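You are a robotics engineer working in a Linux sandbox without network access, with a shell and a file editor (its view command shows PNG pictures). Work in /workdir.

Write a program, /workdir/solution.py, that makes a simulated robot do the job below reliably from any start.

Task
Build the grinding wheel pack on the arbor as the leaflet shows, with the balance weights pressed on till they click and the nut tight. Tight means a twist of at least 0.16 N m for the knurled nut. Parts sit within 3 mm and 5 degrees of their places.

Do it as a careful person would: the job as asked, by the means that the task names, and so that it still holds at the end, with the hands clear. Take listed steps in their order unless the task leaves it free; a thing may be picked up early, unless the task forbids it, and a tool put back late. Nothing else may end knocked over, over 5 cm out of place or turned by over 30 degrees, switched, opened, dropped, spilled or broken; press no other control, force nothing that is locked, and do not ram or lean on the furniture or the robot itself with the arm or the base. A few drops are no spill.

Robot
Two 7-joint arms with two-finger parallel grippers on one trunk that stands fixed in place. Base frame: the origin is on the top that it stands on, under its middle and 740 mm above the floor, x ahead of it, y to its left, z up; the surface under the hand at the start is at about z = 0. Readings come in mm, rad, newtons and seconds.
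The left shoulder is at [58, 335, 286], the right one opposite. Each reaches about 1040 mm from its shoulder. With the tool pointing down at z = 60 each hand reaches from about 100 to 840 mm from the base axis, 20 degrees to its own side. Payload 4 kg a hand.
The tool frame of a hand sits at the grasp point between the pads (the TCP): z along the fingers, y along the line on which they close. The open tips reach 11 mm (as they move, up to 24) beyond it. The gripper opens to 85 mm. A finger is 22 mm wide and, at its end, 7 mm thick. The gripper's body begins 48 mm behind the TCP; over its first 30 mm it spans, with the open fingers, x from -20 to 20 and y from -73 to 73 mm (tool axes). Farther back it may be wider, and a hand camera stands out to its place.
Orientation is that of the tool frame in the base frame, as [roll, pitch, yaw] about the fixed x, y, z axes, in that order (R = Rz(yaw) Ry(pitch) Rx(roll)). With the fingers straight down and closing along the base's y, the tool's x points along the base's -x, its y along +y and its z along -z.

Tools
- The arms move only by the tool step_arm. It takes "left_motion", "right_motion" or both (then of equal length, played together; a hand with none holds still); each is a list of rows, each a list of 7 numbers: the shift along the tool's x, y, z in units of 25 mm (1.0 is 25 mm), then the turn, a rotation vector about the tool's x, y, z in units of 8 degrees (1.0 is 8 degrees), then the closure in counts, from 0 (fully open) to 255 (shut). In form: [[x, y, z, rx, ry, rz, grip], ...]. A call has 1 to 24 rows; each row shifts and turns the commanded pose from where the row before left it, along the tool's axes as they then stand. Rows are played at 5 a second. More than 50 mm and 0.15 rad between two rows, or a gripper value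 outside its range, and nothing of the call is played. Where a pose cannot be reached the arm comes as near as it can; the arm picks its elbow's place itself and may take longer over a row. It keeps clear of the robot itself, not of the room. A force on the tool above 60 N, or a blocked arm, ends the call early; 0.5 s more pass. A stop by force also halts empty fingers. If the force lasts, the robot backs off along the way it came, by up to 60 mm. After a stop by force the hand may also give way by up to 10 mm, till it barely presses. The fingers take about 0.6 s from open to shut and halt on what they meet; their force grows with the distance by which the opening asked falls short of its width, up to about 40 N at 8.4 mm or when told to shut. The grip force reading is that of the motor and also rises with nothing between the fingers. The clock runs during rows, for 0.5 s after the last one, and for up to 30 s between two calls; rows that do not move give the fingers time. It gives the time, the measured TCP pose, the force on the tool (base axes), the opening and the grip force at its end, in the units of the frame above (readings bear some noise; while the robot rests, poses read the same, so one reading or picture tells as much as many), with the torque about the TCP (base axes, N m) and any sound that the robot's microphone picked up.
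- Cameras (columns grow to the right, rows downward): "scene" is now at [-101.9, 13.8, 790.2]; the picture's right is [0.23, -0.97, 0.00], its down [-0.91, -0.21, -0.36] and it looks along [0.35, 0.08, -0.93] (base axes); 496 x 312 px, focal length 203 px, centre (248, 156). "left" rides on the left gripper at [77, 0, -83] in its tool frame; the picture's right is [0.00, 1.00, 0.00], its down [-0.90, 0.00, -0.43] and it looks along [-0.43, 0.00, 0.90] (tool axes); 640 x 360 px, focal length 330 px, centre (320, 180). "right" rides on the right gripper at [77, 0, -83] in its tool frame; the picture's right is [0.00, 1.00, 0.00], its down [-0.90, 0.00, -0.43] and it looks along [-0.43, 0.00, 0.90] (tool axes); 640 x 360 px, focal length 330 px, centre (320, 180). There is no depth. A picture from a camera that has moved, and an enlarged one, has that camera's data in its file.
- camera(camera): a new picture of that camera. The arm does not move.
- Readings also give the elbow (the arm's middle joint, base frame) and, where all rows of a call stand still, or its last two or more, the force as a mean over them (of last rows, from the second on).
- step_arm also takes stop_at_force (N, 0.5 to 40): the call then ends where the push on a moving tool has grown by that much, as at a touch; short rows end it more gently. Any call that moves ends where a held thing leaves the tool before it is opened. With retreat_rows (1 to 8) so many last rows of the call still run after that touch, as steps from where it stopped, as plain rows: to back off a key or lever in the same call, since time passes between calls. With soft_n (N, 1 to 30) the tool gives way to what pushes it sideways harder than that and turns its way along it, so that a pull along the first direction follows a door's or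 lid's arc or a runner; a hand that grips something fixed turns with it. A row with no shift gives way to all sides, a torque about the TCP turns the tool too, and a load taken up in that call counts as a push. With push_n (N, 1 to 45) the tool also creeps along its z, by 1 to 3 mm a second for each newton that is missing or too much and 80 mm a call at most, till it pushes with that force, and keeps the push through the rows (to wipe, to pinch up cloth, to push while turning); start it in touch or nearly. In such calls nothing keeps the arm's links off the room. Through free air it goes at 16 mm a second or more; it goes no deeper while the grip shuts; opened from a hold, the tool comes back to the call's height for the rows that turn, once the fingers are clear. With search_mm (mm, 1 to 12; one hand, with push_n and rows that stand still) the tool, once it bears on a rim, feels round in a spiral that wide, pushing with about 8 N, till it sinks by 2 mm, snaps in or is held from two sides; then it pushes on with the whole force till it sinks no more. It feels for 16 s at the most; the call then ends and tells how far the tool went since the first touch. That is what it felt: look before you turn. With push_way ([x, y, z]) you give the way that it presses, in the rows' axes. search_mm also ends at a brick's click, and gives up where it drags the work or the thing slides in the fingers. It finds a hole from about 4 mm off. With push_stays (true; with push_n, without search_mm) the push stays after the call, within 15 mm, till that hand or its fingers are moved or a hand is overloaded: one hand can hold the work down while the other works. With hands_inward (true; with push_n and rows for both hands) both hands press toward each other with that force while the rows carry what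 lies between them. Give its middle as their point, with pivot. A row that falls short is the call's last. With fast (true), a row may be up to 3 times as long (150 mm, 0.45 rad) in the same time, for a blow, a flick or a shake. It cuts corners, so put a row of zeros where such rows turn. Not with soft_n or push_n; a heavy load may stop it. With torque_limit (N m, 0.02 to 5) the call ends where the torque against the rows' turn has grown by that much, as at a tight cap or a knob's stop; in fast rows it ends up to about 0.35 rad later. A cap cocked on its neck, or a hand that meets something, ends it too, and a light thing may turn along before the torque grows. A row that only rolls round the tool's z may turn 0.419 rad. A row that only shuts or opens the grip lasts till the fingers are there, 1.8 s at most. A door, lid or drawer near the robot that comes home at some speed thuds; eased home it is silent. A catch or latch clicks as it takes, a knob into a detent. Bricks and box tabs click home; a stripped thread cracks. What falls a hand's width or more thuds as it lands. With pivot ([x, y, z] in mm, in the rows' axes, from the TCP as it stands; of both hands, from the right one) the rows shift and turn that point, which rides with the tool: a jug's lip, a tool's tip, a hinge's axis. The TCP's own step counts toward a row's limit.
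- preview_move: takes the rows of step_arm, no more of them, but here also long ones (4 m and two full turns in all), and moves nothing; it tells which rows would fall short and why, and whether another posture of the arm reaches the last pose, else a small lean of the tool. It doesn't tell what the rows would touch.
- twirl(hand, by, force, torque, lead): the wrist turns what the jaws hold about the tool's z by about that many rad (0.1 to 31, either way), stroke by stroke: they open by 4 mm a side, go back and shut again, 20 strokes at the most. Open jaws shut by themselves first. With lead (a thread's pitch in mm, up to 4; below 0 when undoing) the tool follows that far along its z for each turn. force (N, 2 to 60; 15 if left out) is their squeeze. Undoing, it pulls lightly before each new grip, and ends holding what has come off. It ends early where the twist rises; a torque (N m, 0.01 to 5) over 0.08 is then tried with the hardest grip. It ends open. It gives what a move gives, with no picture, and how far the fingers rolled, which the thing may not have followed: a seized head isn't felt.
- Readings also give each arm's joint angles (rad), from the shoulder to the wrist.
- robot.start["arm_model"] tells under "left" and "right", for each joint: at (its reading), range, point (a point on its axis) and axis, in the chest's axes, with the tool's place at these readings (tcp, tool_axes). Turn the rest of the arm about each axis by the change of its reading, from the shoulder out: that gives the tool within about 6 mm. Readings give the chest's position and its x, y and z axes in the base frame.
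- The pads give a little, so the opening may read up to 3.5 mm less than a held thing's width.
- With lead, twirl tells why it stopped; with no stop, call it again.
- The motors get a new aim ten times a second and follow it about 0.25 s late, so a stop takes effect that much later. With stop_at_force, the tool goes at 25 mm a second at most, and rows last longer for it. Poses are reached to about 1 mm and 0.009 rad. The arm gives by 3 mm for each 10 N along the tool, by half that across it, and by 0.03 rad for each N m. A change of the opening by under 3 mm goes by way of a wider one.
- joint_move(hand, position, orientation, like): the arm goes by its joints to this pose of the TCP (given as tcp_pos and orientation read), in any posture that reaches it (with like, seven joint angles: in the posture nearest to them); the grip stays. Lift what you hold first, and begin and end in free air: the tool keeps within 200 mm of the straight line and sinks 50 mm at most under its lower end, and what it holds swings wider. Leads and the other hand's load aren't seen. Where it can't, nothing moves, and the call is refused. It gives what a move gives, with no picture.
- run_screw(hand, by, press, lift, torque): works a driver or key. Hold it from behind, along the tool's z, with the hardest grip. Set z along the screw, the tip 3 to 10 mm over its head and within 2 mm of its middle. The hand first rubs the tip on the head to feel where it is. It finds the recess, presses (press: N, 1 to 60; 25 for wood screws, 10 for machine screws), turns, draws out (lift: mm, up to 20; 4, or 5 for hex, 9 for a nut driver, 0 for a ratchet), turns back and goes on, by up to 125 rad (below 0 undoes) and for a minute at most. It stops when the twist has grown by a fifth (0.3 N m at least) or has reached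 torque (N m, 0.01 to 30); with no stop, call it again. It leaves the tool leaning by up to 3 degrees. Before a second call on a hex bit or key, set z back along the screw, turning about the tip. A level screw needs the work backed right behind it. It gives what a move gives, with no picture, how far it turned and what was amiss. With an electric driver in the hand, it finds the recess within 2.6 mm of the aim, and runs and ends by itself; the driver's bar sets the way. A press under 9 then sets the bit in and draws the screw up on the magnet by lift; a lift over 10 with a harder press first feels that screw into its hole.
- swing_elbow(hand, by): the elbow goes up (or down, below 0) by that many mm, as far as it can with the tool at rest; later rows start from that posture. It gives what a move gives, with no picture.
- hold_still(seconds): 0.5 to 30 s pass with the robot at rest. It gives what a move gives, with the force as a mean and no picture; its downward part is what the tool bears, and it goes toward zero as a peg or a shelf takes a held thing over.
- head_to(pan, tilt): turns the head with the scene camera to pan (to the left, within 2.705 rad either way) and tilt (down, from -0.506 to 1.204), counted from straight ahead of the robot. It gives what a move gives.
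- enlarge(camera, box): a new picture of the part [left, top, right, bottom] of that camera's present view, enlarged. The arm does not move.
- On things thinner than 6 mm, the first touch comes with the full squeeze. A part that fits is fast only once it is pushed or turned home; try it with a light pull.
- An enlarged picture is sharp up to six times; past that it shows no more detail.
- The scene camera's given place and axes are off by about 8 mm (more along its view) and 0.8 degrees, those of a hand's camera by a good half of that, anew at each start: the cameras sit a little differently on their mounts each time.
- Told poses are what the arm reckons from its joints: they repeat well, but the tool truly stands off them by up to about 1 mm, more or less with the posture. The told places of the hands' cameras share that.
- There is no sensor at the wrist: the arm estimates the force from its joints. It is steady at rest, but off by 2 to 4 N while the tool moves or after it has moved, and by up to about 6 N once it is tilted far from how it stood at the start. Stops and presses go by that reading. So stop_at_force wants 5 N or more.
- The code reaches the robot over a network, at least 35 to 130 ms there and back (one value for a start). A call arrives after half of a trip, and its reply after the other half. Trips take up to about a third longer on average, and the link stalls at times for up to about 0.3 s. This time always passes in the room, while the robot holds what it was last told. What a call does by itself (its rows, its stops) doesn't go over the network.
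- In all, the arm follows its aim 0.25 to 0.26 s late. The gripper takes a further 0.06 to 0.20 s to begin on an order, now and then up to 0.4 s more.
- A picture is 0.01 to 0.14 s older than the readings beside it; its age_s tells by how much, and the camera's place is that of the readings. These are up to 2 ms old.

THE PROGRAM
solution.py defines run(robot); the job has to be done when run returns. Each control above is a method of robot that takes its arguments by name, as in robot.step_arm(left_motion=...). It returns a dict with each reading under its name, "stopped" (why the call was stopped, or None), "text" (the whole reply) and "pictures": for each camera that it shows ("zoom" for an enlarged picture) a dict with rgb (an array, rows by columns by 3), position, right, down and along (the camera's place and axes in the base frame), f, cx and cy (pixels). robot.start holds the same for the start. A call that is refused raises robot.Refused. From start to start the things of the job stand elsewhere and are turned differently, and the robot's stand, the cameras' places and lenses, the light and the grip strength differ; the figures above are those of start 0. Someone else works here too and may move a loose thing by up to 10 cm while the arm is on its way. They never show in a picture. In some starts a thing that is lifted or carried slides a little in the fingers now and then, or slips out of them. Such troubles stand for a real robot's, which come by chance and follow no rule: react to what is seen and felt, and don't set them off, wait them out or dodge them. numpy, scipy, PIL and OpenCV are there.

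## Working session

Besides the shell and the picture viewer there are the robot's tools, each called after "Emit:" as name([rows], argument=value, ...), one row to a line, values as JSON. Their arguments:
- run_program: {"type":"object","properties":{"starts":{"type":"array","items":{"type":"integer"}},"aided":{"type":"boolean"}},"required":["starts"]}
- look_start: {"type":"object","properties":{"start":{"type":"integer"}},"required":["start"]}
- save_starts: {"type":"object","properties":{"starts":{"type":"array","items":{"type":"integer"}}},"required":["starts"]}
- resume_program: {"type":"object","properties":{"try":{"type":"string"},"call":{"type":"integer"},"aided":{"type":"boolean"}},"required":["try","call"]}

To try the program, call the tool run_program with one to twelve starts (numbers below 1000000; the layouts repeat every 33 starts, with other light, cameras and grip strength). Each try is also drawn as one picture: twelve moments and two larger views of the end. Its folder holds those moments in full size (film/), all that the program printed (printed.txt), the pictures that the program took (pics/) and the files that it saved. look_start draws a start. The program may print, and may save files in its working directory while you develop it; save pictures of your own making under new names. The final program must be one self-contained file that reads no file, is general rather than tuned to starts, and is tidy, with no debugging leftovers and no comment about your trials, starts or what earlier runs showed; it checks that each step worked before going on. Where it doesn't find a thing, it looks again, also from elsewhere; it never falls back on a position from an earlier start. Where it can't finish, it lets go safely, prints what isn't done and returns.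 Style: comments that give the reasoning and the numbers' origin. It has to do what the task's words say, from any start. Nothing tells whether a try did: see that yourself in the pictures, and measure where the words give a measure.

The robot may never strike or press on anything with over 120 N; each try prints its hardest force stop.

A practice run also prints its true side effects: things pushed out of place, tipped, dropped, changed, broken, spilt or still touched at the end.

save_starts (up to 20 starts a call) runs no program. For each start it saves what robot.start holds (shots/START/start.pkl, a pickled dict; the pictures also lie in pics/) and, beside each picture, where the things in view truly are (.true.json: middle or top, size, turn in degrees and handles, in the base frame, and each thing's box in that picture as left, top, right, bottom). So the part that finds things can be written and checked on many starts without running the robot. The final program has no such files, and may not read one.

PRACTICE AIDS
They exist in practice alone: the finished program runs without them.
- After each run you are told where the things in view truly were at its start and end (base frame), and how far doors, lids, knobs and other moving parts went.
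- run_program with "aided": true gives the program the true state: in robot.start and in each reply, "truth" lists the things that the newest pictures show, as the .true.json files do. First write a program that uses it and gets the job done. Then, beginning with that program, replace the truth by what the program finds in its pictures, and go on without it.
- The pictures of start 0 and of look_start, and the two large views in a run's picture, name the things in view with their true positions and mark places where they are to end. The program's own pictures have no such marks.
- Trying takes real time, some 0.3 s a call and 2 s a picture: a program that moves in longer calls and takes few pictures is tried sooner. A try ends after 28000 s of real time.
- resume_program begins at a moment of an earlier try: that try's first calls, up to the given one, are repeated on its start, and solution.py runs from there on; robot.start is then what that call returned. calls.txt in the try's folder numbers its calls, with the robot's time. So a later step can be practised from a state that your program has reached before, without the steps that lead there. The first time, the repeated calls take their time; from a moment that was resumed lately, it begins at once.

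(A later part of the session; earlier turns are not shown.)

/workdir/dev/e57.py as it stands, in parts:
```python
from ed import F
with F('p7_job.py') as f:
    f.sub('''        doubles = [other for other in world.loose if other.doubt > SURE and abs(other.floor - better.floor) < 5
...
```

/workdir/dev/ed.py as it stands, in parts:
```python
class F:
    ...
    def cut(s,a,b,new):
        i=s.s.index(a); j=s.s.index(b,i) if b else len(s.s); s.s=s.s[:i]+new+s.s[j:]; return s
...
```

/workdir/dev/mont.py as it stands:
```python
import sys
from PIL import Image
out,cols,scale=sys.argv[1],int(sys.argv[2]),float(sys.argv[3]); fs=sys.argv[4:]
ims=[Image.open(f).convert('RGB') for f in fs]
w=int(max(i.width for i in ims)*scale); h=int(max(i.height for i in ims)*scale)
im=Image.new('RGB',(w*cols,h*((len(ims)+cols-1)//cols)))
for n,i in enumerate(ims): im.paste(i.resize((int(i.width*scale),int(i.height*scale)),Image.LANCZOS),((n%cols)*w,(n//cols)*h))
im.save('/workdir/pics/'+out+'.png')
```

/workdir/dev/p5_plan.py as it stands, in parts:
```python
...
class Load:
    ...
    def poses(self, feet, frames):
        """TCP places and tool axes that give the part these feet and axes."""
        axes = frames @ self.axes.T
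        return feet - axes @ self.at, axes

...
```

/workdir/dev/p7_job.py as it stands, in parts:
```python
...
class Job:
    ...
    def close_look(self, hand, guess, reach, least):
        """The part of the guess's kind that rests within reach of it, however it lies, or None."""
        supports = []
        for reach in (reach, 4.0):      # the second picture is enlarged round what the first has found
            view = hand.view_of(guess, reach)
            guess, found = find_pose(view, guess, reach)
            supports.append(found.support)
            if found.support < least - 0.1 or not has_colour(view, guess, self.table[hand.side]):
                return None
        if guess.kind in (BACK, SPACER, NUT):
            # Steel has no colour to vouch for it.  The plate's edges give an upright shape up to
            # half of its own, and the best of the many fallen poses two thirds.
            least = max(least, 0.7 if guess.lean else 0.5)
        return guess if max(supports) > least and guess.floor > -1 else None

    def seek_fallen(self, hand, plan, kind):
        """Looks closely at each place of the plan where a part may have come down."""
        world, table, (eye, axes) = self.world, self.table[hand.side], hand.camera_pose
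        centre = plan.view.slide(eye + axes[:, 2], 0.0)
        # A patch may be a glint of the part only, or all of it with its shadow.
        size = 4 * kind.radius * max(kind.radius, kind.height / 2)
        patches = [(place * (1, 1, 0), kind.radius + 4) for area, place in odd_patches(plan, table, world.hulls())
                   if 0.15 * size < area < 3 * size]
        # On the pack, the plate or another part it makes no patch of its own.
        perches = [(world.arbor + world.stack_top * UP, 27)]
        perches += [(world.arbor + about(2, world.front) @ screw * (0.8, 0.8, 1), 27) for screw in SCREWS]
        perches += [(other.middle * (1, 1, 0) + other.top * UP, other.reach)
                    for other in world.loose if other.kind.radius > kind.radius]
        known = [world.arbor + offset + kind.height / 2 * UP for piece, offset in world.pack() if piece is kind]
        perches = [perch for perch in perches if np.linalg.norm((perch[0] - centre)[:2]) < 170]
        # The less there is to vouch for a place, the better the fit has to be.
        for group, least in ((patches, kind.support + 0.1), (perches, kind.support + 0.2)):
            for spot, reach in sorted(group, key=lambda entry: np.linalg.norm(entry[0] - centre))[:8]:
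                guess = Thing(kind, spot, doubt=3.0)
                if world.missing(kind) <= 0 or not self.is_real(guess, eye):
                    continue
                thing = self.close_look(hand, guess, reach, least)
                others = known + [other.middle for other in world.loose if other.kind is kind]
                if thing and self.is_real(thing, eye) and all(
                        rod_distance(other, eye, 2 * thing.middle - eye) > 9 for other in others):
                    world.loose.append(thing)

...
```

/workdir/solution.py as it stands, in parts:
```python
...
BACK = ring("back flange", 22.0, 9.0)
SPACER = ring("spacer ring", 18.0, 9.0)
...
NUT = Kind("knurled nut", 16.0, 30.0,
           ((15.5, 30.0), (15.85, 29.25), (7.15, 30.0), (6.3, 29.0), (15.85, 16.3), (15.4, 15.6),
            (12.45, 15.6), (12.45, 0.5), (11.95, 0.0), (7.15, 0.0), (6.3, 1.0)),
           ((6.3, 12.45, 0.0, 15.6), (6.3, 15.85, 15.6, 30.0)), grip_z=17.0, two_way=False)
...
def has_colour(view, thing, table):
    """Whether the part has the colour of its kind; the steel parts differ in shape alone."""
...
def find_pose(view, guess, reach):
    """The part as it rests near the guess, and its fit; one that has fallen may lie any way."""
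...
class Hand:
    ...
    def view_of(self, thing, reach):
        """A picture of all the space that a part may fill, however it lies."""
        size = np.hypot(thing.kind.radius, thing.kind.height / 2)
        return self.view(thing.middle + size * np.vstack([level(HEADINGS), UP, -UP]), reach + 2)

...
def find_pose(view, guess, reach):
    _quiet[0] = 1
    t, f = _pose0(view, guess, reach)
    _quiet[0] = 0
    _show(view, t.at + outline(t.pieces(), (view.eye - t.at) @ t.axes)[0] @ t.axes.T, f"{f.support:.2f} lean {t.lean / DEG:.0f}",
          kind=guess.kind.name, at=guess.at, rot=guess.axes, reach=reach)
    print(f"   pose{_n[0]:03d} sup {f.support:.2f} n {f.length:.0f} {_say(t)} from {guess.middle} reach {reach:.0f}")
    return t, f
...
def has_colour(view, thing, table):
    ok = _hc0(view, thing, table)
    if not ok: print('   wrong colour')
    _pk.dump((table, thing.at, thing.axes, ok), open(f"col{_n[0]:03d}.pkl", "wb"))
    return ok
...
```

Emit:
run_program(starts=[226,227,231,232,233,234])

```text
start 226: the program ran to its end; ended at 1036 s after 690 calls; force stops 0; side effects: none; picture: runs/046_start226/film.png
truly, at the start (base frame, mm): back flange middle [513.0, -252.0, 5.0], turned -151.0 degrees; abrasive wheel middle [464.0, 32.0, 7.0], turned -3.0 degrees; spacer ring middle [327.0, -173.0, 5.0], turned 18.0 degrees; abrasive wheel middle [224.0, -12.0, 7.0], turned 155.0 degrees; spacer ring middle [929.0, -26.0, 5.0], turned 31.0 degrees; abrasive wheel middle [539.0, -123.0, 7.0], turned -114.0 degrees; balance flange middle [659.0, -110.0, 9.0], turned 22.0 degrees; balance weight middle [637.0, 104.0, 7.0], turned -99.0 degrees; balance weight middle [675.0, 101.0, 7.0], turned 84.0 degrees; balance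 weight middle [734.0, -32.0, 7.0], turned 148.0 degrees; knurled nut middle [444.0, -65.0, 15.0], turned 46.0 degrees; leaflet middle [464.0, 263.0, 133.0], turned -5.0 degrees
truly, at the end (base frame, mm): abrasive wheel middle [580.0, -20.0, 58.0], turned 27.0 degrees; abrasive wheel middle [580.0, -19.0, 80.0], turned -113.0 degrees; abrasive wheel middle [580.0, -20.0, 102.0], turned -133.0 degrees; balance flange middle [580.0, -20.0, 117.0], turned 1.0 degrees; balance weight middle [580.0, -43.0, 125.0], turned -85.0 degrees; balance weight middle [560.0, -9.0, 125.0], turned -37.0 degrees; balance weight middle [599.0, -8.0, 125.0], turned 97.0 degrees; knurled nut middle [580.0, -20.0, 134.0], turned -81.0 degrees
Trouble: the spacer ring slipped out of the fingers.
Trouble: the cream wheel slipped out of the fingers.
! left a weight beside the plate at [53. 41. 12.]
Trouble: the balance weight slipped out of the fingers.
! left a weight beside the plate at [-54.   5.  12.]
Trouble: the balance weight slipped out of the fingers.
! left a weight beside the plate at [ 53. -24.  12.]
Trouble: the balance weight slipped out of the fingers.
Trouble: the balance weight did not click.
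Trouble: the knurled nut is not between the fingers.
! dropped knurled nut at [ 353. -101.  112.] share 0.04
Trouble: the knurled nut slipped out of the fingers.
! dropped knurled nut at [403. -71. 111.] share 0.08
Trouble: the knurled nut slipped out of the fingers.
Done: the pack is built and its nut is tight.

start 227: the program ran to its end; ended at 1347 s after 833 calls; force stops 0; side effects: none; picture: runs/046_start227/film.png
truly, at the start (base frame, mm): back flange middle [396.0, -233.0, 5.0], turned 123.0 degrees; abrasive wheel middle [734.0, -44.0, 7.0], turned -138.0 degrees; spacer ring middle [330.0, 108.0, 5.0], turned -7.0 degrees; abrasive wheel middle [422.0, 97.0, 7.0], turned -65.0 degrees; spacer ring middle [715.0, -224.0, 5.0], turned 71.0 degrees; abrasive wheel middle [279.0, -31.0, 7.0], turned 74.0 degrees; balance flange middle [773.0, 184.0, 9.0], turned -51.0 degrees; balance weight middle [555.0, -193.0, 7.0], turned -137.0 degrees; balance weight middle [646.0, 39.0, 7.0], turned 90.0 degrees; balance weight middle [551.0, 74.0, 7.0], turned 46.0 degrees; knurled nut middle [437.0, -108.0, 15.0], turned 6.0 degrees; leaflet middle [447.0, 276.0, 133.0], turned 2.0 degrees
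truly, at the end (base frame, mm): abrasive wheel middle [480.0, -20.0, 58.0], turned 147.0 degrees; abrasive wheel middle [480.0, -20.0, 80.0], turned -38.0 degrees; abrasive wheel middle [480.0, -20.0, 102.0], turned 136.0 degrees; balance flange middle [480.0, -20.0, 117.0], turned -119.0 degrees; balance weight middle [460.0, -9.0, 125.0], turned 56.0 degrees; balance weight middle [499.0, -8.0, 125.0], turned -12.0 degrees; balance weight middle [480.0, -43.0, 125.0], turned -162.0 degrees; knurled nut middle [480.0, -20.0, 134.0], turned -92.0 degrees
Trouble: the pink wheel is not between the fingers.
! left a weight beside the plate at [15. 63. 12.]
Trouble: the balance weight slipped out of the fingers.
! left a weight beside the plate at [-25.  63.  12.]
Trouble: the balance weight slipped out of the fingers.
! left a weight beside the plate at [-54.  37.  12.]
Trouble: the balance weight slipped out of the fingers.
Trouble: the fingers did not close on the balance weight.
Trouble: the fingers did not close on the balance weight.
Trouble: no hand can get at the balance weight.
Trouble: the balance weight did not click.
! dropped knurled nut at [434. -98. 161.] share 0.20
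Trouble: the knurled nut slipped out of the fingers.
! dropped knurled nut at [ 525. -139.  132.] share 0.17
Trouble: the knurled nut slipped out of the fingers.
Done: the pack is built and its nut is tight.

start 231: the program ran to its end; ended at 1215 s after 800 calls; force stops 0; side effects: none; picture: runs/046_start231/film.png
truly, at the start (base frame, mm): back flange middle [197.0, 364.0, 5.0], turned -98.0 degrees; abrasive wheel middle [227.0, -240.0, 7.0], turned -45.0 degrees; spacer ring middle [300.0, 132.0, 5.0], turned 167.0 degrees; abrasive wheel middle [374.0, -151.0, 7.0], turned 75.0 degrees; spacer ring middle [335.0, -284.0, 5.0], turned -167.0 degrees; abrasive wheel middle [252.0, 37.0, 7.0], turned 21.0 degrees; balance flange middle [126.0, -67.0, 9.0], turned 22.0 degrees; balance weight middle [379.0, -24.0, 7.0], turned 85.0 degrees; balance weight middle [340.0, -360.0, 7.0], turned -86.0 degrees; knurled nut middle [334.0, 207.0, 15.0], turned -123.0 degrees; leaflet middle [579.0, -46.0, 133.0], turned -87.0 degrees
truly, at the end (base frame, mm): abrasive wheel middle [280.0, -80.0, 58.0], turned -60.0 degrees; abrasive wheel middle [280.0, -80.0, 80.0], turned 91.0 degrees; abrasive wheel middle [280.0, -80.0, 102.0], turned 52.0 degrees; balance flange middle [280.0, -80.0, 117.0], turned 150.0 degrees; balance weight middle [291.0, -100.0, 125.0], turned -158.0 degrees; balance weight middle [257.0, -80.0, 125.0], turned 137.0 degrees; balance weight middle [291.0, -60.0, 125.0], turned 158.0 degrees; knurled nut middle [280.0, -80.0, 134.0], turned 60.0 degrees
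Trouble: the back flange is not between the fingers.
Trouble: the balance weight slipped out of the fingers.
Trouble: the balance weight slipped out of the fingers.
! left a weight beside the plate at [25. 62. 12.]
Trouble: the balance weight slipped out of the fingers.
! left a weight beside the plate at [-54. -22.  12.]
Trouble: the balance weight slipped out of the fingers.
Trouble: the balance weight slipped out of the fingers.
! dropped knurled nut at [331. 172. 130.] share 0.16
Trouble: the knurled nut slipped out of the fingers.
Trouble: the knurled nut slipped out of the fingers.
! dropped knurled nut at [319.  23. 170.] share 0.24
Trouble: the knurled nut slipped out of the fingers.
Done: the pack is built and its nut is tight.

start 232: the program ran to its end; ended at 954 s after 609 calls; force stops 0; side effects: none; picture: runs/046_start232/film.png
truly, at the start (base frame, mm): back flange middle [738.0, 24.0, 5.0], turned -150.0 degrees; abrasive wheel middle [512.0, -49.0, 7.0], turned -48.0 degrees; spacer ring middle [542.0, 107.0, 5.0], turned 17.0 degrees; abrasive wheel middle [836.0, -62.0, 7.0], turned 23.0 degrees; spacer ring middle [409.0, -100.0, 5.0], turned 103.0 degrees; abrasive wheel middle [726.0, -70.0, 7.0], turned 146.0 degrees; balance flange middle [334.0, -154.0, 9.0], turned -70.0 degrees; balance weight middle [485.0, 41.0, 7.0], turned 156.0 degrees; balance weight middle [346.0, -77.0, 7.0], turned 94.0 degrees; balance weight middle [510.0, -124.0, 7.0], turned -101.0 degrees; knurled nut middle [731.0, 113.0, 15.0], turned -15.0 degrees; leaflet middle [651.0, -280.0, 133.0], turned -177.0 degrees
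truly, at the end (base frame, mm): back flange middle [620.0, 20.0, 47.0], turned 165.0 degrees; abrasive wheel middle [620.0, 20.0, 58.0], turned -78.0 degrees; spacer ring middle [620.0, 20.0, 69.0], turned 64.0 degrees; abrasive wheel middle [620.0, 20.0, 80.0], turned 38.0 degrees; spacer ring middle [620.0, 20.0, 91.0], turned -33.0 degrees; abrasive wheel middle [620.0, 20.0, 102.0], turned 146.0 degrees; balance flange middle [620.0, 20.0, 117.0], turned 60.0 degrees; balance weight middle [620.0, 43.0, 125.0], turned 52.0 degrees; balance weight middle [640.0, 9.0, 125.0], turned 22.0 degrees; balance weight middle [600.0, 8.0, 125.0], turned -159.0 degrees; knurled nut middle [620.0, 20.0, 134.0], turned -156.0 degrees
Trouble: the spacer ring is not between the fingers.
! left a weight beside the plate at [-31.  64.  12.]
Trouble: the balance weight slipped out of the fingers.
! left a weight beside the plate at [-0. 63. 12.]
Trouble: the balance weight slipped out of the fingers.
! left a weight beside the plate at [-54.  33.  12.]
Trouble: the balance weight slipped out of the fingers.
! dropped knurled nut at [699.  90. 149.] share 0.21
Trouble: the knurled nut slipped out of the fingers.
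! dropped knurled nut at [667. 111. 148.] share 0.25
Trouble: the knurled nut slipped out of the fingers.
Done: the pack is built and its nut is tight.

start 233: the program ran to its end; ended at 1177 s after 738 calls; force stops 0; side effects: none; picture: runs/046_start233/film.png
truly, at the start (base frame, mm): back flange middle [360.0, -63.0, 5.0], turned 118.0 degrees; abrasive wheel middle [464.0, -198.0, 7.0], turned -56.0 degrees; spacer ring middle [326.0, 9.0, 5.0], turned -97.0 degrees; abrasive wheel middle [200.0, -191.0, 7.0], turned -128.0 degrees; spacer ring middle [475.0, 108.0, 5.0], turned 104.0 degrees; abrasive wheel middle [243.0, -61.0, 7.0], turned 36.0 degrees; balance flange middle [801.0, -124.0, 9.0], turned -57.0 degrees; balance weight middle [400.0, 100.0, 7.0], turned 157.0 degrees; balance weight middle [577.0, 34.0, 7.0], turned 68.0 degrees; balance weight middle [669.0, 131.0, 7.0], turned 87.0 degrees; knurled nut middle [292.0, -200.0, 15.0], turned -152.0 degrees; leaflet middle [485.0, 280.0, 133.0], turned -4.0 degrees
truly, at the end (base frame, mm): back flange middle [480.0, -20.0, 47.0], turned 148.0 degrees; abrasive wheel middle [480.0, -20.0, 58.0], turned -40.0 degrees; spacer ring middle [480.0, -20.0, 69.0], turned 7.0 degrees; abrasive wheel middle [480.0, -20.0, 80.0], turned -53.0 degrees; spacer ring middle [480.0, -20.0, 91.0], turned 14.0 degrees; abrasive wheel middle [480.0, -20.0, 102.0], turned 97.0 degrees; balance flange middle [480.0, -20.0, 117.0], turned -121.0 degrees; balance weight middle [480.0, -43.0, 125.0], turned 37.0 degrees; balance weight middle [461.0, -8.0, 125.0], turned 123.0 degrees; balance weight middle [500.0, -9.0, 125.0], turned 141.0 degrees; knurled nut middle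 [480.0, -20.0, 134.0], turned 82.0 degrees
! left a weight beside the plate at [  7. -64.  12.]
Trouble: the balance weight slipped out of the fingers.
! left a weight beside the plate at [-54.  18.  12.]
Trouble: the balance weight slipped out of the fingers.
! left a weight beside the plate at [53. 36. 12.]
Trouble: the balance weight slipped out of the fingers.
Trouble: the balance weight did not click.
! dropped knurled nut at [ 287. -189.  109.] share 0.00
Trouble: the knurled nut slipped out of the fingers.
! dropped knurled nut at [ 377. -151.  111.] share 0.00
Trouble: the knurled nut slipped out of the fingers.
Done: the pack is built and its nut is tight.

start 234: the program ran to its end; ended at 1108 s after 698 calls; force stops 0; side effects: none; picture: runs/046_start234/film.png
truly, at the start (base frame, mm): back flange middle [604.0, -166.0, 5.0], turned 14.0 degrees; abrasive wheel middle [570.0, 92.0, 7.0], turned -65.0 degrees; spacer ring middle [433.0, -202.0, 5.0], turned -34.0 degrees; abrasive wheel middle [111.0, 35.0, 7.0], turned -47.0 degrees; spacer ring middle [613.0, -248.0, 5.0], turned 174.0 degrees; abrasive wheel middle [373.0, 86.0, 7.0], turned -114.0 degrees; balance flange middle [681.0, 6.0, 9.0], turned 116.0 degrees; balance weight middle [370.0, -62.0, 7.0], turned 170.0 degrees; balance weight middle [309.0, -128.0, 7.0], turned -116.0 degrees; balance weight middle [635.0, 102.0, 7.0], turned 120.0 degrees; knurled nut middle [265.0, -17.0, 15.0], turned -103.0 degrees; leaflet middle [536.0, 262.0, 133.0], turned -4.0 degrees
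truly, at the end (base frame, mm): abrasive wheel middle [480.0, -20.0, 58.0], turned -95.0 degrees; abrasive wheel middle [480.0, -20.0, 80.0], turned 57.0 degrees; abrasive wheel middle [480.0, -20.0, 102.0], turned -85.0 degrees; balance flange middle [480.0, -20.0, 117.0], turned 118.0 degrees; balance weight middle [461.0, -8.0, 125.0], turned 113.0 degrees; balance weight middle [500.0, -9.0, 125.0], turned 146.0 degrees; balance weight middle [479.0, -43.0, 125.0], turned 162.0 degrees; knurled nut middle [480.0, -20.0, 134.0], turned -90.0 degrees
! left a weight beside the plate at [54. -8. 12.]
Trouble: the balance weight slipped out of the fingers.
! left a weight beside the plate at [-54. -10.  12.]
Trouble: the balance weight slipped out of the fingers.
! left a weight beside the plate at [-52. -21.  12.]
Trouble: the balance weight slipped out of the fingers.
! dropped knurled nut at [268. -14. 117.] share 0.13
Trouble: the knurled nut slipped out of the fingers.
Trouble: the knurled nut is not between the fingers.
! dropped knurled nut at [324.  27. 124.] share 0.23
Trouble: the knurled nut slipped out of the fingers.
Done: the pack is built and its nut is tight.
```

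```bash
cd /workdir; awk '/left a weight beside the plate at \[-54/{f=1} f' runs/046_start227/log.txt | head -100 | grep -v joint_move | cut -c1-210 | head -80
```

```text
! left a weight beside the plate at [-54.  37.  12.]
Trouble: the balance weight slipped out of the fingers.
  #286 353.1 step_arm l  [516.4, 37.6, 90.2] F[-2.5, -1.1, 2.3] T-0.17 gap 40.0/0.1  
  #287 355.9 step_arm l  [516.2, 38.4, 196.8] F[-0.7, -0.3, 0.8] T-0.27 gap 40.0/0.1  
   pose085 sup 0.87 n 26 balance weight mid [503.26  37.5    6.13] floor -0.0 lean 89 head 169 spin -0 from [504.15  38.71   7.  ] reach 10
   pose086 sup 0.86 n 26 balance weight mid [503.27  37.5    6.13] floor -0.0 lean 89 head 169 spin -0 from [503.26  37.5    6.13] reach 4
   scan left [479.76 -19.5   -0.  ] [('knurled n', 436, -109, 12), ('balance w', 543, -32, 3), ('balance w', 542, 9, 6), ('balance w', 503, 38, 3)]
   plan left balance weight mid [503.27  37.5    6.13] floor -0.0 lean 89 head 169 spin -0 tilt 90 cost 10.8 phi 15 rest 90 gap 14.0 8.0 
  #303 380.1 step_arm l  [510.0, 66.2, 112.5] F[1.7, -0.4, 1.9] T-0.45 gap 21.8/0.0  
   pose087 sup 0.65 n 26 balance weight mid [504.56  39.67   6.03] floor -0.0 lean 90 head 168 spin -0 from [503.27  37.5    6.13] reach 18
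   pose088 sup 0.24 n 40 balance weight mid [505.25  38.65   6.82] floor -0.0 lean 83 head -100 spin 180 from [504.56  39.67   6.03] reach 4
   plan left balance weight mid [542.83 -31.68   7.  ] floor 0.0 lean 0 head 0 spin 0 tilt -15 cost 15.9 phi 0 rest -0.0 gap 12.0 8.0 
  #308 388.4 step_arm l  [569.6, -31.9, 109.3] F[-1.6, -0.5, -0.6] T-0.22 gap 20.0/0.0  
   pose089 sup 0.96 n 44 balance weight mid [542.89 -33.31   7.  ] floor 0.0 lean 0 head 0 spin 0 from [542.83 -31.68   7.  ] reach 18
   pose090 sup 0.95 n 44 balance weight mid [542.91 -33.32   7.  ] floor 0.0 lean 0 head 0 spin 0 from [542.89 -33.31   7.  ] reach 4
   plan left balance weight mid [542.91 -33.32   7.  ] floor 0.0 lean 0 head 0 spin 0 tilt -15 cost 10.6 phi 0 rest -0.0 gap 12.0 8.0 ready
  #312 392.5 step_arm l  [552.9, -33.2, 55.2] F[-0.5, 0.6, -0.9] T-0.18 gap 20.0/0.0  
  #313 394.2 step_arm l {'stop_at_force': 8} [554.1, -32.8, 26.3] F[-0.9, -1.2, 1.2] T-0.24 gap 20.0/0.1  
   fit091 sup 0.90 at [543.08 -32.94   7.09] moved [0.17 0.38 0.09] turned [ 0.02 -0.04  0.  ]
  #315 395.6 step_arm l  [554.1, -32.9, 26.6] F[-0.1, -1.4, 1.3] T-0.27 gap 11.8/21.0  
  #316 397.0 step_arm l  [553.8, -33.6, 96.9] F[-0.3, -0.1, -0.8] T-0.31 gap 11.8/20.2  
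   fit092 sup 0.83 at [613.1  -40.17  83.46] moved [-0.23 -0.29 -0.17] turned [-0.17 -0.37 -0.  ]
  #319 402.1 step_arm l  [611.1, -43.1, 50.3] F[0.0, -0.8, 1.6] T-0.2 gap 11.8/20.1  
  #320 405.4 step_arm l {'stop_at_force': 7} [610.8, -43.4, 26.4] F[0.0, -1.0, 1.7] T-0.27 gap 11.8/20.1 {'stopped': 'row 14 (left hand): force'} 
  #321 406.4 step_arm l  [610.4, -43.3, 26.4] F[-0.2, -0.9, 2.2] T-0.39 gap 20.0/0.2  
  #322 407.8 step_arm l  [610.3, -43.4, 96.6] F[-0.7, -1.2, -1.5] T-0.26 gap 20.0/0.0  
   plan right balance weight mid [605.11 -53.07   7.  ] floor 0.0 lean 0 head 0 spin 60 tilt 25 cost 7.2 phi 90 rest None gap 12.0 14.0 
  #325 420.1 step_arm r  [605.3, -81.5, 108.3] F[0.6, 0.8, -1.2] T0.02 gap 26.3/0.1  
   pose093 sup 0.99 n 32 balance weight mid [604.53 -52.44   7.  ] floor 0.0 lean 0 head 0 spin 60 from [605.11 -53.07   7.  ] reach 18
   pose094 sup 0.95 n 33 balance weight mid [604.57 -52.69   7.  ] floor 0.0 lean 0 head 0 spin 60 from [604.53 -52.44   7.  ] reach 4
   plan right balance weight mid [604.57 -52.69   7.  ] floor 0.0 lean 0 head 0 spin 60 tilt 25 cost 0.8 phi 90 rest None gap 12.0 14.0 ready
  #329 422.1 step_arm r  [603.8, -54.3, 57.1] F[-0.2, 0.8, -0.9] T0.07 gap 26.3/0.1  
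  #330 423.9 step_arm r {'stop_at_force': 8} [605.4, -55.9, 29.3] F[-0.1, 0.8, -0.8] T0.04 gap 26.3/0.1  
   fit095 sup 0.83 at [604.75 -52.79   7.01] moved [ 0.18 -0.1   0.01] turned [ 0.06  0.03 -0.  ]
  #332 425.3 step_arm r  [605.2, -55.8, 29.2] F[0.3, 1.0, -0.8] T0.08 gap 11.8/19.6  
  #333 426.7 step_arm r  [605.3, -55.7, 99.3] F[1.4, 1.4, -2.2] T0.03 gap 11.8/19.3  
   fit096 sup 0.85 at [605.33 -52.7   69.86] moved [ 0.55  0.03 -0.24] turned [ 0.36 -0.41  0.  ]
   fit097 sup 0.81 at [476.74 -30.26 145.76] moved [-0.09 -0.02 -0.12] turned [ 0.13  0.13 -0.  ]
   fit098 sup 0.75 at [478.45 -19.53  -0.42] moved [-1.31 -0.03 -0.42] turned [ 0.16  0.11 -0.11]
   fit099 sup 0.94 at [478.64 -20.02  -0.91] moved [-0.02 -0.15 -0.49] turned [ 0.   -0.   -0.04] pins
  #340 434.7 step_arm r  [496.0, -11.0, 168.5] F[0.3, -0.4, -0.6] T0.11 gap 11.8/18.4  
   fit100 sup 0.80 at [498.21  -8.97 139.2 ] moved [ 0.07  0.01 -0.08] turned [-0.18 -0.36 -0.  ]
  #342 440.2 step_arm r {'stop_at_force': 7} [497.0, -10.8, 147.0] F[0.2, 0.5, 0.8] T0.13 gap 11.8/19.2 {'stopped': 'row 22 (right hand): force', 'heard': 'snap'} 
  #343 441.2 step_arm r  [497.0, -10.8, 146.8] F[0.1, 0.4, -0.5] T0.12 gap 25.9/0.1  
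  #344 442.4 step_arm r  [496.6, -10.3, 187.3] F[0.2, 0.2, -1.3] T-0.14 gap 25.9/0.0  
  #345 443.2 step_arm r  [496.8, -10.3, 186.9] F[0.0, 0.3, -1.0] T-0.08 gap 25.9/0.0  
   fit101 sup 0.76 at [478.62 -18.89  -0.46] moved [ 0.17  0.64 -0.46] turned [ 0.27  0.1  -0.72]
   fit102 sup 0.81 at [478.76 -19.57  -1.15] moved [-0.06 -0.12 -0.69] turned [ 0.   -0.   -0.99] pins
Next: press on a balance weight.
   plan right balance weight mid [542.02   8.93   7.  ] floor 0.0 lean 0 head 0 spin 0 tilt -15 cost 15.4 phi 0 rest -0.0 gap 12.0 8.0 
  #349 450.8 step_arm r  [568.6, 8.8, 109.2] F[-0.4, 0.9, -1.5] T0.03 gap 20.0/0.0  
   pose103 sup 0.87 n 44 balance weight mid [541.13   8.46   7.  ] floor 0.0 lean 0 head 0 spin 0 from [542.02   8.93   7.  ] reach 18
   pose104 sup 0.87 n 44 balance weight mid [541.14   8.42   7.  ] floor 0.0 lean 0 head 0 spin 0 from [541.13   8.46   7.  ] reach 4
   plan right balance weight mid [541.14   8.42   7.  ] floor 0.0 lean 0 head 0 spin 0 tilt -15 cost 11.0 phi 0 rest -0.0 gap 12.0 8.0 ready
  #353 454.1 step_arm r  [552.4, 8.8, 55.8] F[1.0, 1.2, -2.1] T-0.02 gap 20.0/0.1  
  #354 455.9 step_arm r {'stop_at_force': 8} [552.4, 8.5, 26.7] F[-0.3, 0.4, -1.8] T0.03 gap 20.0/0.0  
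   fit105 sup 0.74 at [541.06   8.03   7.15] moved [-0.08 -0.38  0.15] turned [ 0.03 -0.03 -0.  ]
  #356 457.0 step_arm r  [552.3, 8.4, 26.7] F[0.0, 0.4, -2.0] T0.01 gap 11.8/16.9  
  #357 458.4 step_arm r  [552.4, 8.1, 96.8] F[-0.3, 0.8, -2.1] T0.07 gap 11.8/16.4  
   fit106 sup 0.72 at [611.97   1.3   83.35] moved [0.14 0.32 0.07] turned [ 0.23 -0.51  0.  ]
  #360 463.3 step_arm r  [610.3, 5.5, 50.8] F[0.6, 0.8, -2.1] T0.15 gap 11.8/16.4  
  #361 466.6 step_arm r {'stop_at_force': 7} [610.6, 5.5, 26.9] F[-0.4, 1.2, -0.3] T0.05 gap 11.8/17.2 {'stopped': 'row 14 (right hand): force'} 
  #362 467.6 step_arm r  [609.7, 5.1, 26.4] F[0.6, 0.8, -0.7] T0.08 gap 20.4/0.0  
  #363 469.0 step_arm r  [609.3, 4.5, 96.4] F[0.6, 0.6, -1.5] T-0.09 gap 20.4/0.1  
   plan right balance weight mid [604.59  15.29   7.  ] floor 0.0 lean 0 head 0 spin -60 tilt 35 cost 6.9 phi 105 rest None gap 12.0 14.0 
  #366 481.3 step_arm r  [615.0, -23.3, 102.7] F[0.0, 0.4, 0.6] T0.07 gap 26.3/0.1  
   pose107 sup 0.97 n 36 balance weight mid [604.72  14.15   7.  ] floor 0.0 lean 0 head 0 spin -60 from [604.59  15.29   7.  ] reach 18
   pose108 sup 0.91 n 32 balance weight mid [604.62  14.65   7.  ] floor 0.0 lean 0 head 0 spin -60 from [604.72  14.15   7.  ] reach 4
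   plan right balance weight mid [604.62  14.65   7.  ] floor 0.0 lean 0 head 0 spin -60 tilt 35 cost 1.5 phi 105 rest None gap 12.0 14.0 ready
  #370 483.2 step_arm r  [606.1, 8.6, 56.0] F[0.4, 0.3, -0.1] T0.08 gap 26.3/0.2  
  #371 484.9 step_arm r {'stop_at_force': 8} [605.8, 8.7, 28.8] F[-0.3, 0.3, -0.3] T0.09 gap 26.3/0.1  
   fit109 sup 0.87 at [605.37  13.77   6.87] moved [ 0.75 -0.88 -0.13] turned [0.07 0.06 0.  ]
  #373 486.3 step_arm r  [605.8, 8.7, 29.0] F[-0.2, 0.5, -0.7] T0.11 gap 11.8/19.0  
  #374 487.7 step_arm r  [606.4, 8.3, 99.5] F[-0.7, 1.9, -1.6] T-0.09 gap 11.8/19.4  
   fit110 sup 0.83 at [605.27  12.36  69.55] moved [-0.66 -0.98 -0.95] turned [-0.09  2.24  0.  ]
   fit111 sup 0.80 at [481.33 -29.94 145.58] moved [ 0.13 -0.07 -0.87] turned [-0.07  0.36  0.  ]
   fit112 sup 0.69 at [479.58 -19.53   0.32] moved [ 0.97 -0.64  0.32] turned [ 0.04  0.19 -0.01]
   fit113 sup 0.66 at [479.95 -19.57  -0.16] moved [-0.03  0.04 -0.48] turned [-0.   -0.    0.34] pins
  #381 493.2 step_arm r  [464.7, -11.6, 168.7] F[-0.2, 0.7, -0.7] T-0.03 gap 11.8/19.5  
   fit114 sup 0.85 at [460.75  -7.55 139.2 ] moved [ 0.03 -0.04 -0.82] turned [-0.    0.04  0.  ]
```

```bash
cd /workdir; awk '/fit114/{f=1} f' runs/046_start227/log.txt | grep -v "joint_move\|step_arm" | cut -c1-170 | grep -v "sup 0.[0-3]. n .* reach \(10\|27\)" | head -48; cd runs/046_start227;  python3 ../../dev/mont.py nutlie 4 0.5 fit087.jpg fit088.jpg $(awk '/fit114/{f=1} f' log.txt | grep -B8 "did not close" | grep -o "\(pose\|fit\)[0-9]*" | sed 's/pose/fit/; s/$/.jpg/' | head -6)
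```

```text
   fit114 sup 0.85 at [460.75  -7.55 139.2 ] moved [ 0.03 -0.04 -0.82] turned [-0.    0.04  0.  ]
   fit115 sup 0.70 at [479.33 -19.96  -0.29] moved [-0.25 -0.44 -0.29] turned [-0.15  0.22 -0.3 ]
   fit116 sup 0.90 at [479.91 -19.69  -0.95] moved [ 0.12 -0.03 -0.65] turned [ 0.    0.   -0.39] pins
Next: press on a balance weight.
   plan right balance weight mid [517.55  31.79   7.  ] floor 0.0 lean 0 head 0 spin 0 tilt -15 cost 17.2 phi 90 rest -0.0 gap 12.0 8.0 
   pose117 sup 0.49 n 42 balance weight mid [502.39  38.45   6.33] floor -0.0 lean 87 head -102 spin -180 from [517.55  31.79   7.  ] reach 18
   pose118 sup 0.57 n 44 balance weight mid [501.26  32.88   7.  ] floor 0.0 lean 0 head 0 spin -180 from [502.39  38.45   6.33] reach 4
   plan right balance weight mid [501.26  32.88   7.  ] floor 0.0 lean 0 head 0 spin -180 tilt -15 cost 10.3 phi 90 rest -0.0 gap 12.0 8.0 ready
   fit119 sup 0.49 at [502.83  32.32   7.01] moved [ 1.57 -0.56  0.01] turned [-0.01  0.01 -0.  ]
   fit120 sup 0.48 at [502.83  32.37   7.05] moved [ 1.57 -0.5   0.05] turned [-0.01  0.01 -0.  ]
Trouble: the fingers did not close on the balance weight.
   plan right balance weight mid [502.83  32.32   7.  ] floor 0.0 lean 0 head 31 spin -180 tilt -15 cost 16.1 phi 90 rest -0.0 gap 12.0 8.0 
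   pose121 sup 0.82 n 27 balance weight mid [500.79  38.95   6.12] floor -0.0 lean 89 head 180 spin 0 from [502.83  32.32   7.  ] reach 18
   pose122 sup 0.43 n 41 balance weight mid [499.75  38.13   6.39] floor -0.0 lean 87 head -99 spin 0 from [500.79  38.95   6.12] reach 4
   plan right balance weight mid [499.75  38.13   6.39] floor -0.0 lean 87 head -99 spin 0 tilt -105 cost 8.3 phi 180 rest -90 gap 12.0 8.0 ready
   fit123 sup 0.47 at [502.64  31.9    6.38] moved [ 2.88 -6.23 -0.01] turned [-0.01  0.01  0.41]
   fit124 sup 0.49 at [502.71  32.56   6.9 ] moved [ 2.96 -5.57  0.51] turned [ 0.18 -0.03  0.1 ]
   fit125 sup 0.54 at [498.84  30.89   6.42] moved [-3.87 -1.67  0.05] turned [-0.18  0.02 -0.24]
   fit126 sup 0.51 at [499.    31.67   6.93] moved [-3.71 -0.89  0.56] turned [-0.08  0.01  0.05]
   fit127 sup 0.46 at [498.35  30.58   6.42] moved [-0.49 -0.31  0.03] turned [-0.12  0.01 -0.4 ]
   fit128 sup 0.46 at [498.37  30.69   6.49] moved [-0.47 -0.2   0.1 ] turned [-0.09  0.01 -0.34]
Trouble: the fingers did not close on the balance weight.
   no plan [('knurled nut mid [ 435.99 -108.68   15.  ] floor 0.0 lean 0 head 0 spin 0', 12.0), ('balance weight mid [498.35  30.58   6.4 ] floor 0.0 lean 87 head -100 sp
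Trouble: no hand can get at the balance weight.
   no plan [('knurled nut mid [ 435.99 -108.68   15.  ] floor 0.0 lean 0 head 0 spin 0', 12.0), ('balance weight mid [498.35  30.58   6.4 ] floor 0.0 lean 87 head -100 sp
   pose129 sup 0.81 n 26 balance weight mid [503.37  36.59   6.01] floor -0.0 lean 90 head 169 spin -180 from [498.35  30.58   6.4 ] reach 18
   pose130 sup 0.79 n 26 balance weight mid [503.37  36.67   6.02] floor 0.0 lean 90 head -10 spin 0 from [503.37  36.59   6.01] reach 4
   plan left balance weight mid [503.37  36.67   6.02] floor 0.0 lean 90 head -10 spin 0 tilt 90 cost 11.2 phi 345 rest 90 gap 14.0 8.0 
   pose131 sup 0.39 n 26 balance weight mid [505.46  39.49   6.2 ] floor -0.0 lean 88 head -12 spin 180 from [503.37  36.67   6.02] reach 18
   pose132 sup 0.56 n 26 balance weight mid [505.3   39.01   6.08] floor -0.0 lean 89 head -12 spin -0 from [505.46  39.49   6.2 ] reach 4
   plan left balance weight mid [505.3   39.01   6.08] floor -0.0 lean 89 head -12 spin -0 tilt 90 cost 4.4 phi 345 rest 90 gap 14.0 8.0 ready
   fit133 sup 0.48 at [505.12  38.64   6.12] moved [-0.18 -0.36  0.04] turned [ 0.08  0.37 -0.27]
   fit134 sup 0.44 at [505.08  38.53   6.01] moved [-0.22 -0.48 -0.07] turned [ 0.06  0.26 -0.4 ]
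   plan right balance weight mid [512.88 104.78   6.  ] floor 0.0 lean 90 head -45 spin 15 tilt 55 cost 6.0 phi 0 rest 0.0 gap 12.0 14.0 
   pose135 sup 0.94 n 45 balance weight mid [510.85 103.72   6.09] floor -0.0 lean 89 head 136 spin -165 from [512.88 104.78   6.  ] reach 18
   pose136 sup 0.96 n 45 balance weight mid [510.83 103.72   6.06] floor 0.0 lean 90 head 136 spin -165 from [510.85 103.72   6.09] reach 4
   plan right balance weight mid [510.83 103.72   6.06] floor 0.0 lean 90 head 136 spin -165 tilt -125 cost 0.2 phi 180 rest 180 gap 12.0 14.0 ready
   fit137 sup 0.86 at [510.33 104.01   6.49] moved [-0.5   0.29  0.44] turned [0.1  0.1  0.11]
   fit138 sup 0.95 at [463.06 105.3   73.56] moved [-0.62 -0.05  0.05] turned [ 0.06 -0.52  0.  ]
   plan right balance weight mid [512.91 105.87   7.  ] floor 0.0 lean 0 head 0 spin 15 tilt 45 cost 3.0 phi 0 rest None gap 12.0 14.0 ready
   pose139 sup 0.98 n 44 balance weight mid [512.15 106.8    7.  ] floor 0.0 lean 0 head 0 spin 15 from [512.91 105.87   7.  ] reach 18
   pose140 sup 0.98 n 44 balance weight mid [512.15 106.81   7.  ] floor -0.0 lean 0 head 0 spin 15 from [512.15 106.8    7.  ] reach 4
   plan right balance weight mid [512.15 106.81   7.  ] floor -0.0 lean 0 head 0 spin 15 tilt 35 cost 2.0 phi 0 rest None gap 12.0 14.0 ready
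   fit141 sup 0.79 at [512.88 106.21   6.77] moved [ 0.73 -0.6  -0.23] turned [ 0.05 -0.04  0.  ]
   fit142 sup 0.78 at [512.84 107.08  68.56] moved [-0.34  0.96 -1.05] turned [-0.1   1.51  0.  ]
   fit143 sup 0.86 at [478.91 -75.54 145.47] moved [ 0.02 -0.08 -1.14] turned [ 0.1   0.23 -0.  ]
   fit144 sup 0.79 at [478.93 -19.45   0.4 ] moved [-0.41  0.52  0.4 ] turned [-0.03  0.28  0.05]
   fit145 sup 0.87 at [479.5  -19.34   0.14] moved [ 0.01  0.05 -0.26] turned [-0.    0.   -0.02] pins
```

View /workdir/pics/nutlie.png

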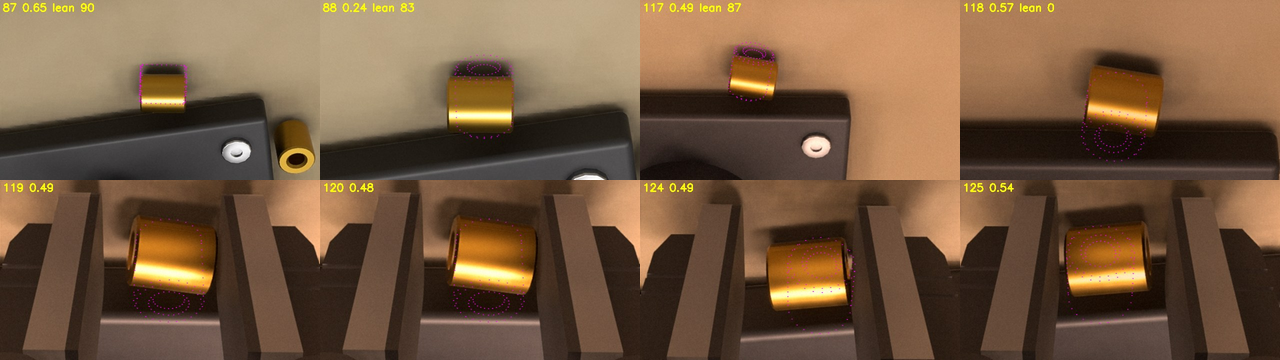

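```bash
cd /workdir/dev
PYTHONPATH=. python3 - <<'E'
from ed import F
with F('p7_job.py') as f:
    f.cut('''        supports = []
        for reach in (reach, 4.0):''','''    def seek_fallen''','''        support = 0.0
        for reach in (reach, 4.0):      # the second picture is enlarged round what the first has found
            view = hand.view_of(guess, reach)
            thing, found = find_pose(view, guess, reach)
            if support > 0.75 and found.support < 0.55:
                break       # glints and shadows, enlarged, can lead a fit astray; a sure first one stands
            if found.support < least - 0.1 or not has_colour(view, thing, self.table[hand.side]):
                return None
            guess, support = thing, max(support, found.support)
        if guess.kind in (BACK, SPACER, NUT):
            # Steel has no colour to vouch for it.  By chance, the plate's edges match up to half
            # of an upright shape, and two thirds of the best of the many fallen poses.
            least = max(least, 0.7 if guess.lean else 0.5)
        return guess if support > least and guess.floor > -1 else None

''')
E
sed -n '/def close_look/,/def seek_fallen/p' p7_job.py; sed -n '/def turning/,/def by_ends/p' p5_plan.py
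cd /workdir; dev/mk.sh p7_job.py nodebug; awk 'length>115 {print FILENAME": "FNR": "length}' solution.py; wc -l solution.py; grep -n "print(" solution.py; grep -n -i "start [0-9]\|trial\|run [0-9]\|debug\|tried it\|open(" solution.py; mkdir -p dev/v10; cp dev/p*.py dev/v10; cp solution.py dev/final_candidate_2.py
```

```text
    def close_look(self, hand, guess, reach, least):
        """The part of the guess's kind that rests within reach of it, however it lies, or None."""
        support = 0.0
        for reach in (reach, 4.0):      # the second picture is enlarged round what the first has found
            view = hand.view_of(guess, reach)
            thing, found = find_pose(view, guess, reach)
            if support > 0.75 and found.support < 0.55:
                break       # glints and shadows, enlarged, can lead a fit astray; a sure first one stands
            if found.support < least - 0.1 or not has_colour(view, thing, self.table[hand.side]):
                return None
            guess, support = thing, max(support, found.support)
        if guess.kind in (BACK, SPACER, NUT):
            # Steel has no colour to vouch for it.  By chance, the plate's edges match up to half
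            # of an upright shape, and two thirds of the best of the many fallen poses.
            least = max(least, 0.7 if guess.lean else 0.5)
        return guess if support > least and guess.floor > -1 else None

    def seek_fallen(self, hand, plan, kind):
    def turning(cls, thing, tilt, lean, rest, past=8.0, aside=0.0):
        """A grasp that takes the part up at one lean and lays it down at another, both in quarter turns."""
        kind, axes, hull = thing.kind, tool_axes(0.0, tilt), rims(thing.pieces())
        # The middle of the pads' front edge goes so far past and aside of the widest stretch's middle,
        # unless a corner would then come within 1 mm of the table in either pose.  That leaves
        # too little of a weight to hold, so a weight is let fall for the last 3 mm.
        edge = np.mean(kind.solids[-1][2:]) * UP + axes @ (aside, 0, past)
        for angle, clear in ((lean, 1.0), (rest, -3.0 if kind is WEIGHT else 1.0)):
            down = -UP @ about(1, angle)
            edge -= down * max(0.0, edge @ down + 11 * abs(axes[:, 0] @ down) + clear - (hull @ down).max())
        return cls(thing, tip_reach(2 * kind.radius) * UP - edge @ axes, axes.T, 2 * kind.radius, rest)

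    @classmethod
    def by_ends(cls, thing, side, aside, past):
2017 solution.py
1983:                    print(f"Next: {what}.")
1993:                print(f"Trouble: {trouble}.")
2013:        print(f"Giving up: {reason}.")
2017:    print(f"Not done: {'; '.join(left)}." if left else "Done: the pack is built and its nut is tight.")
```

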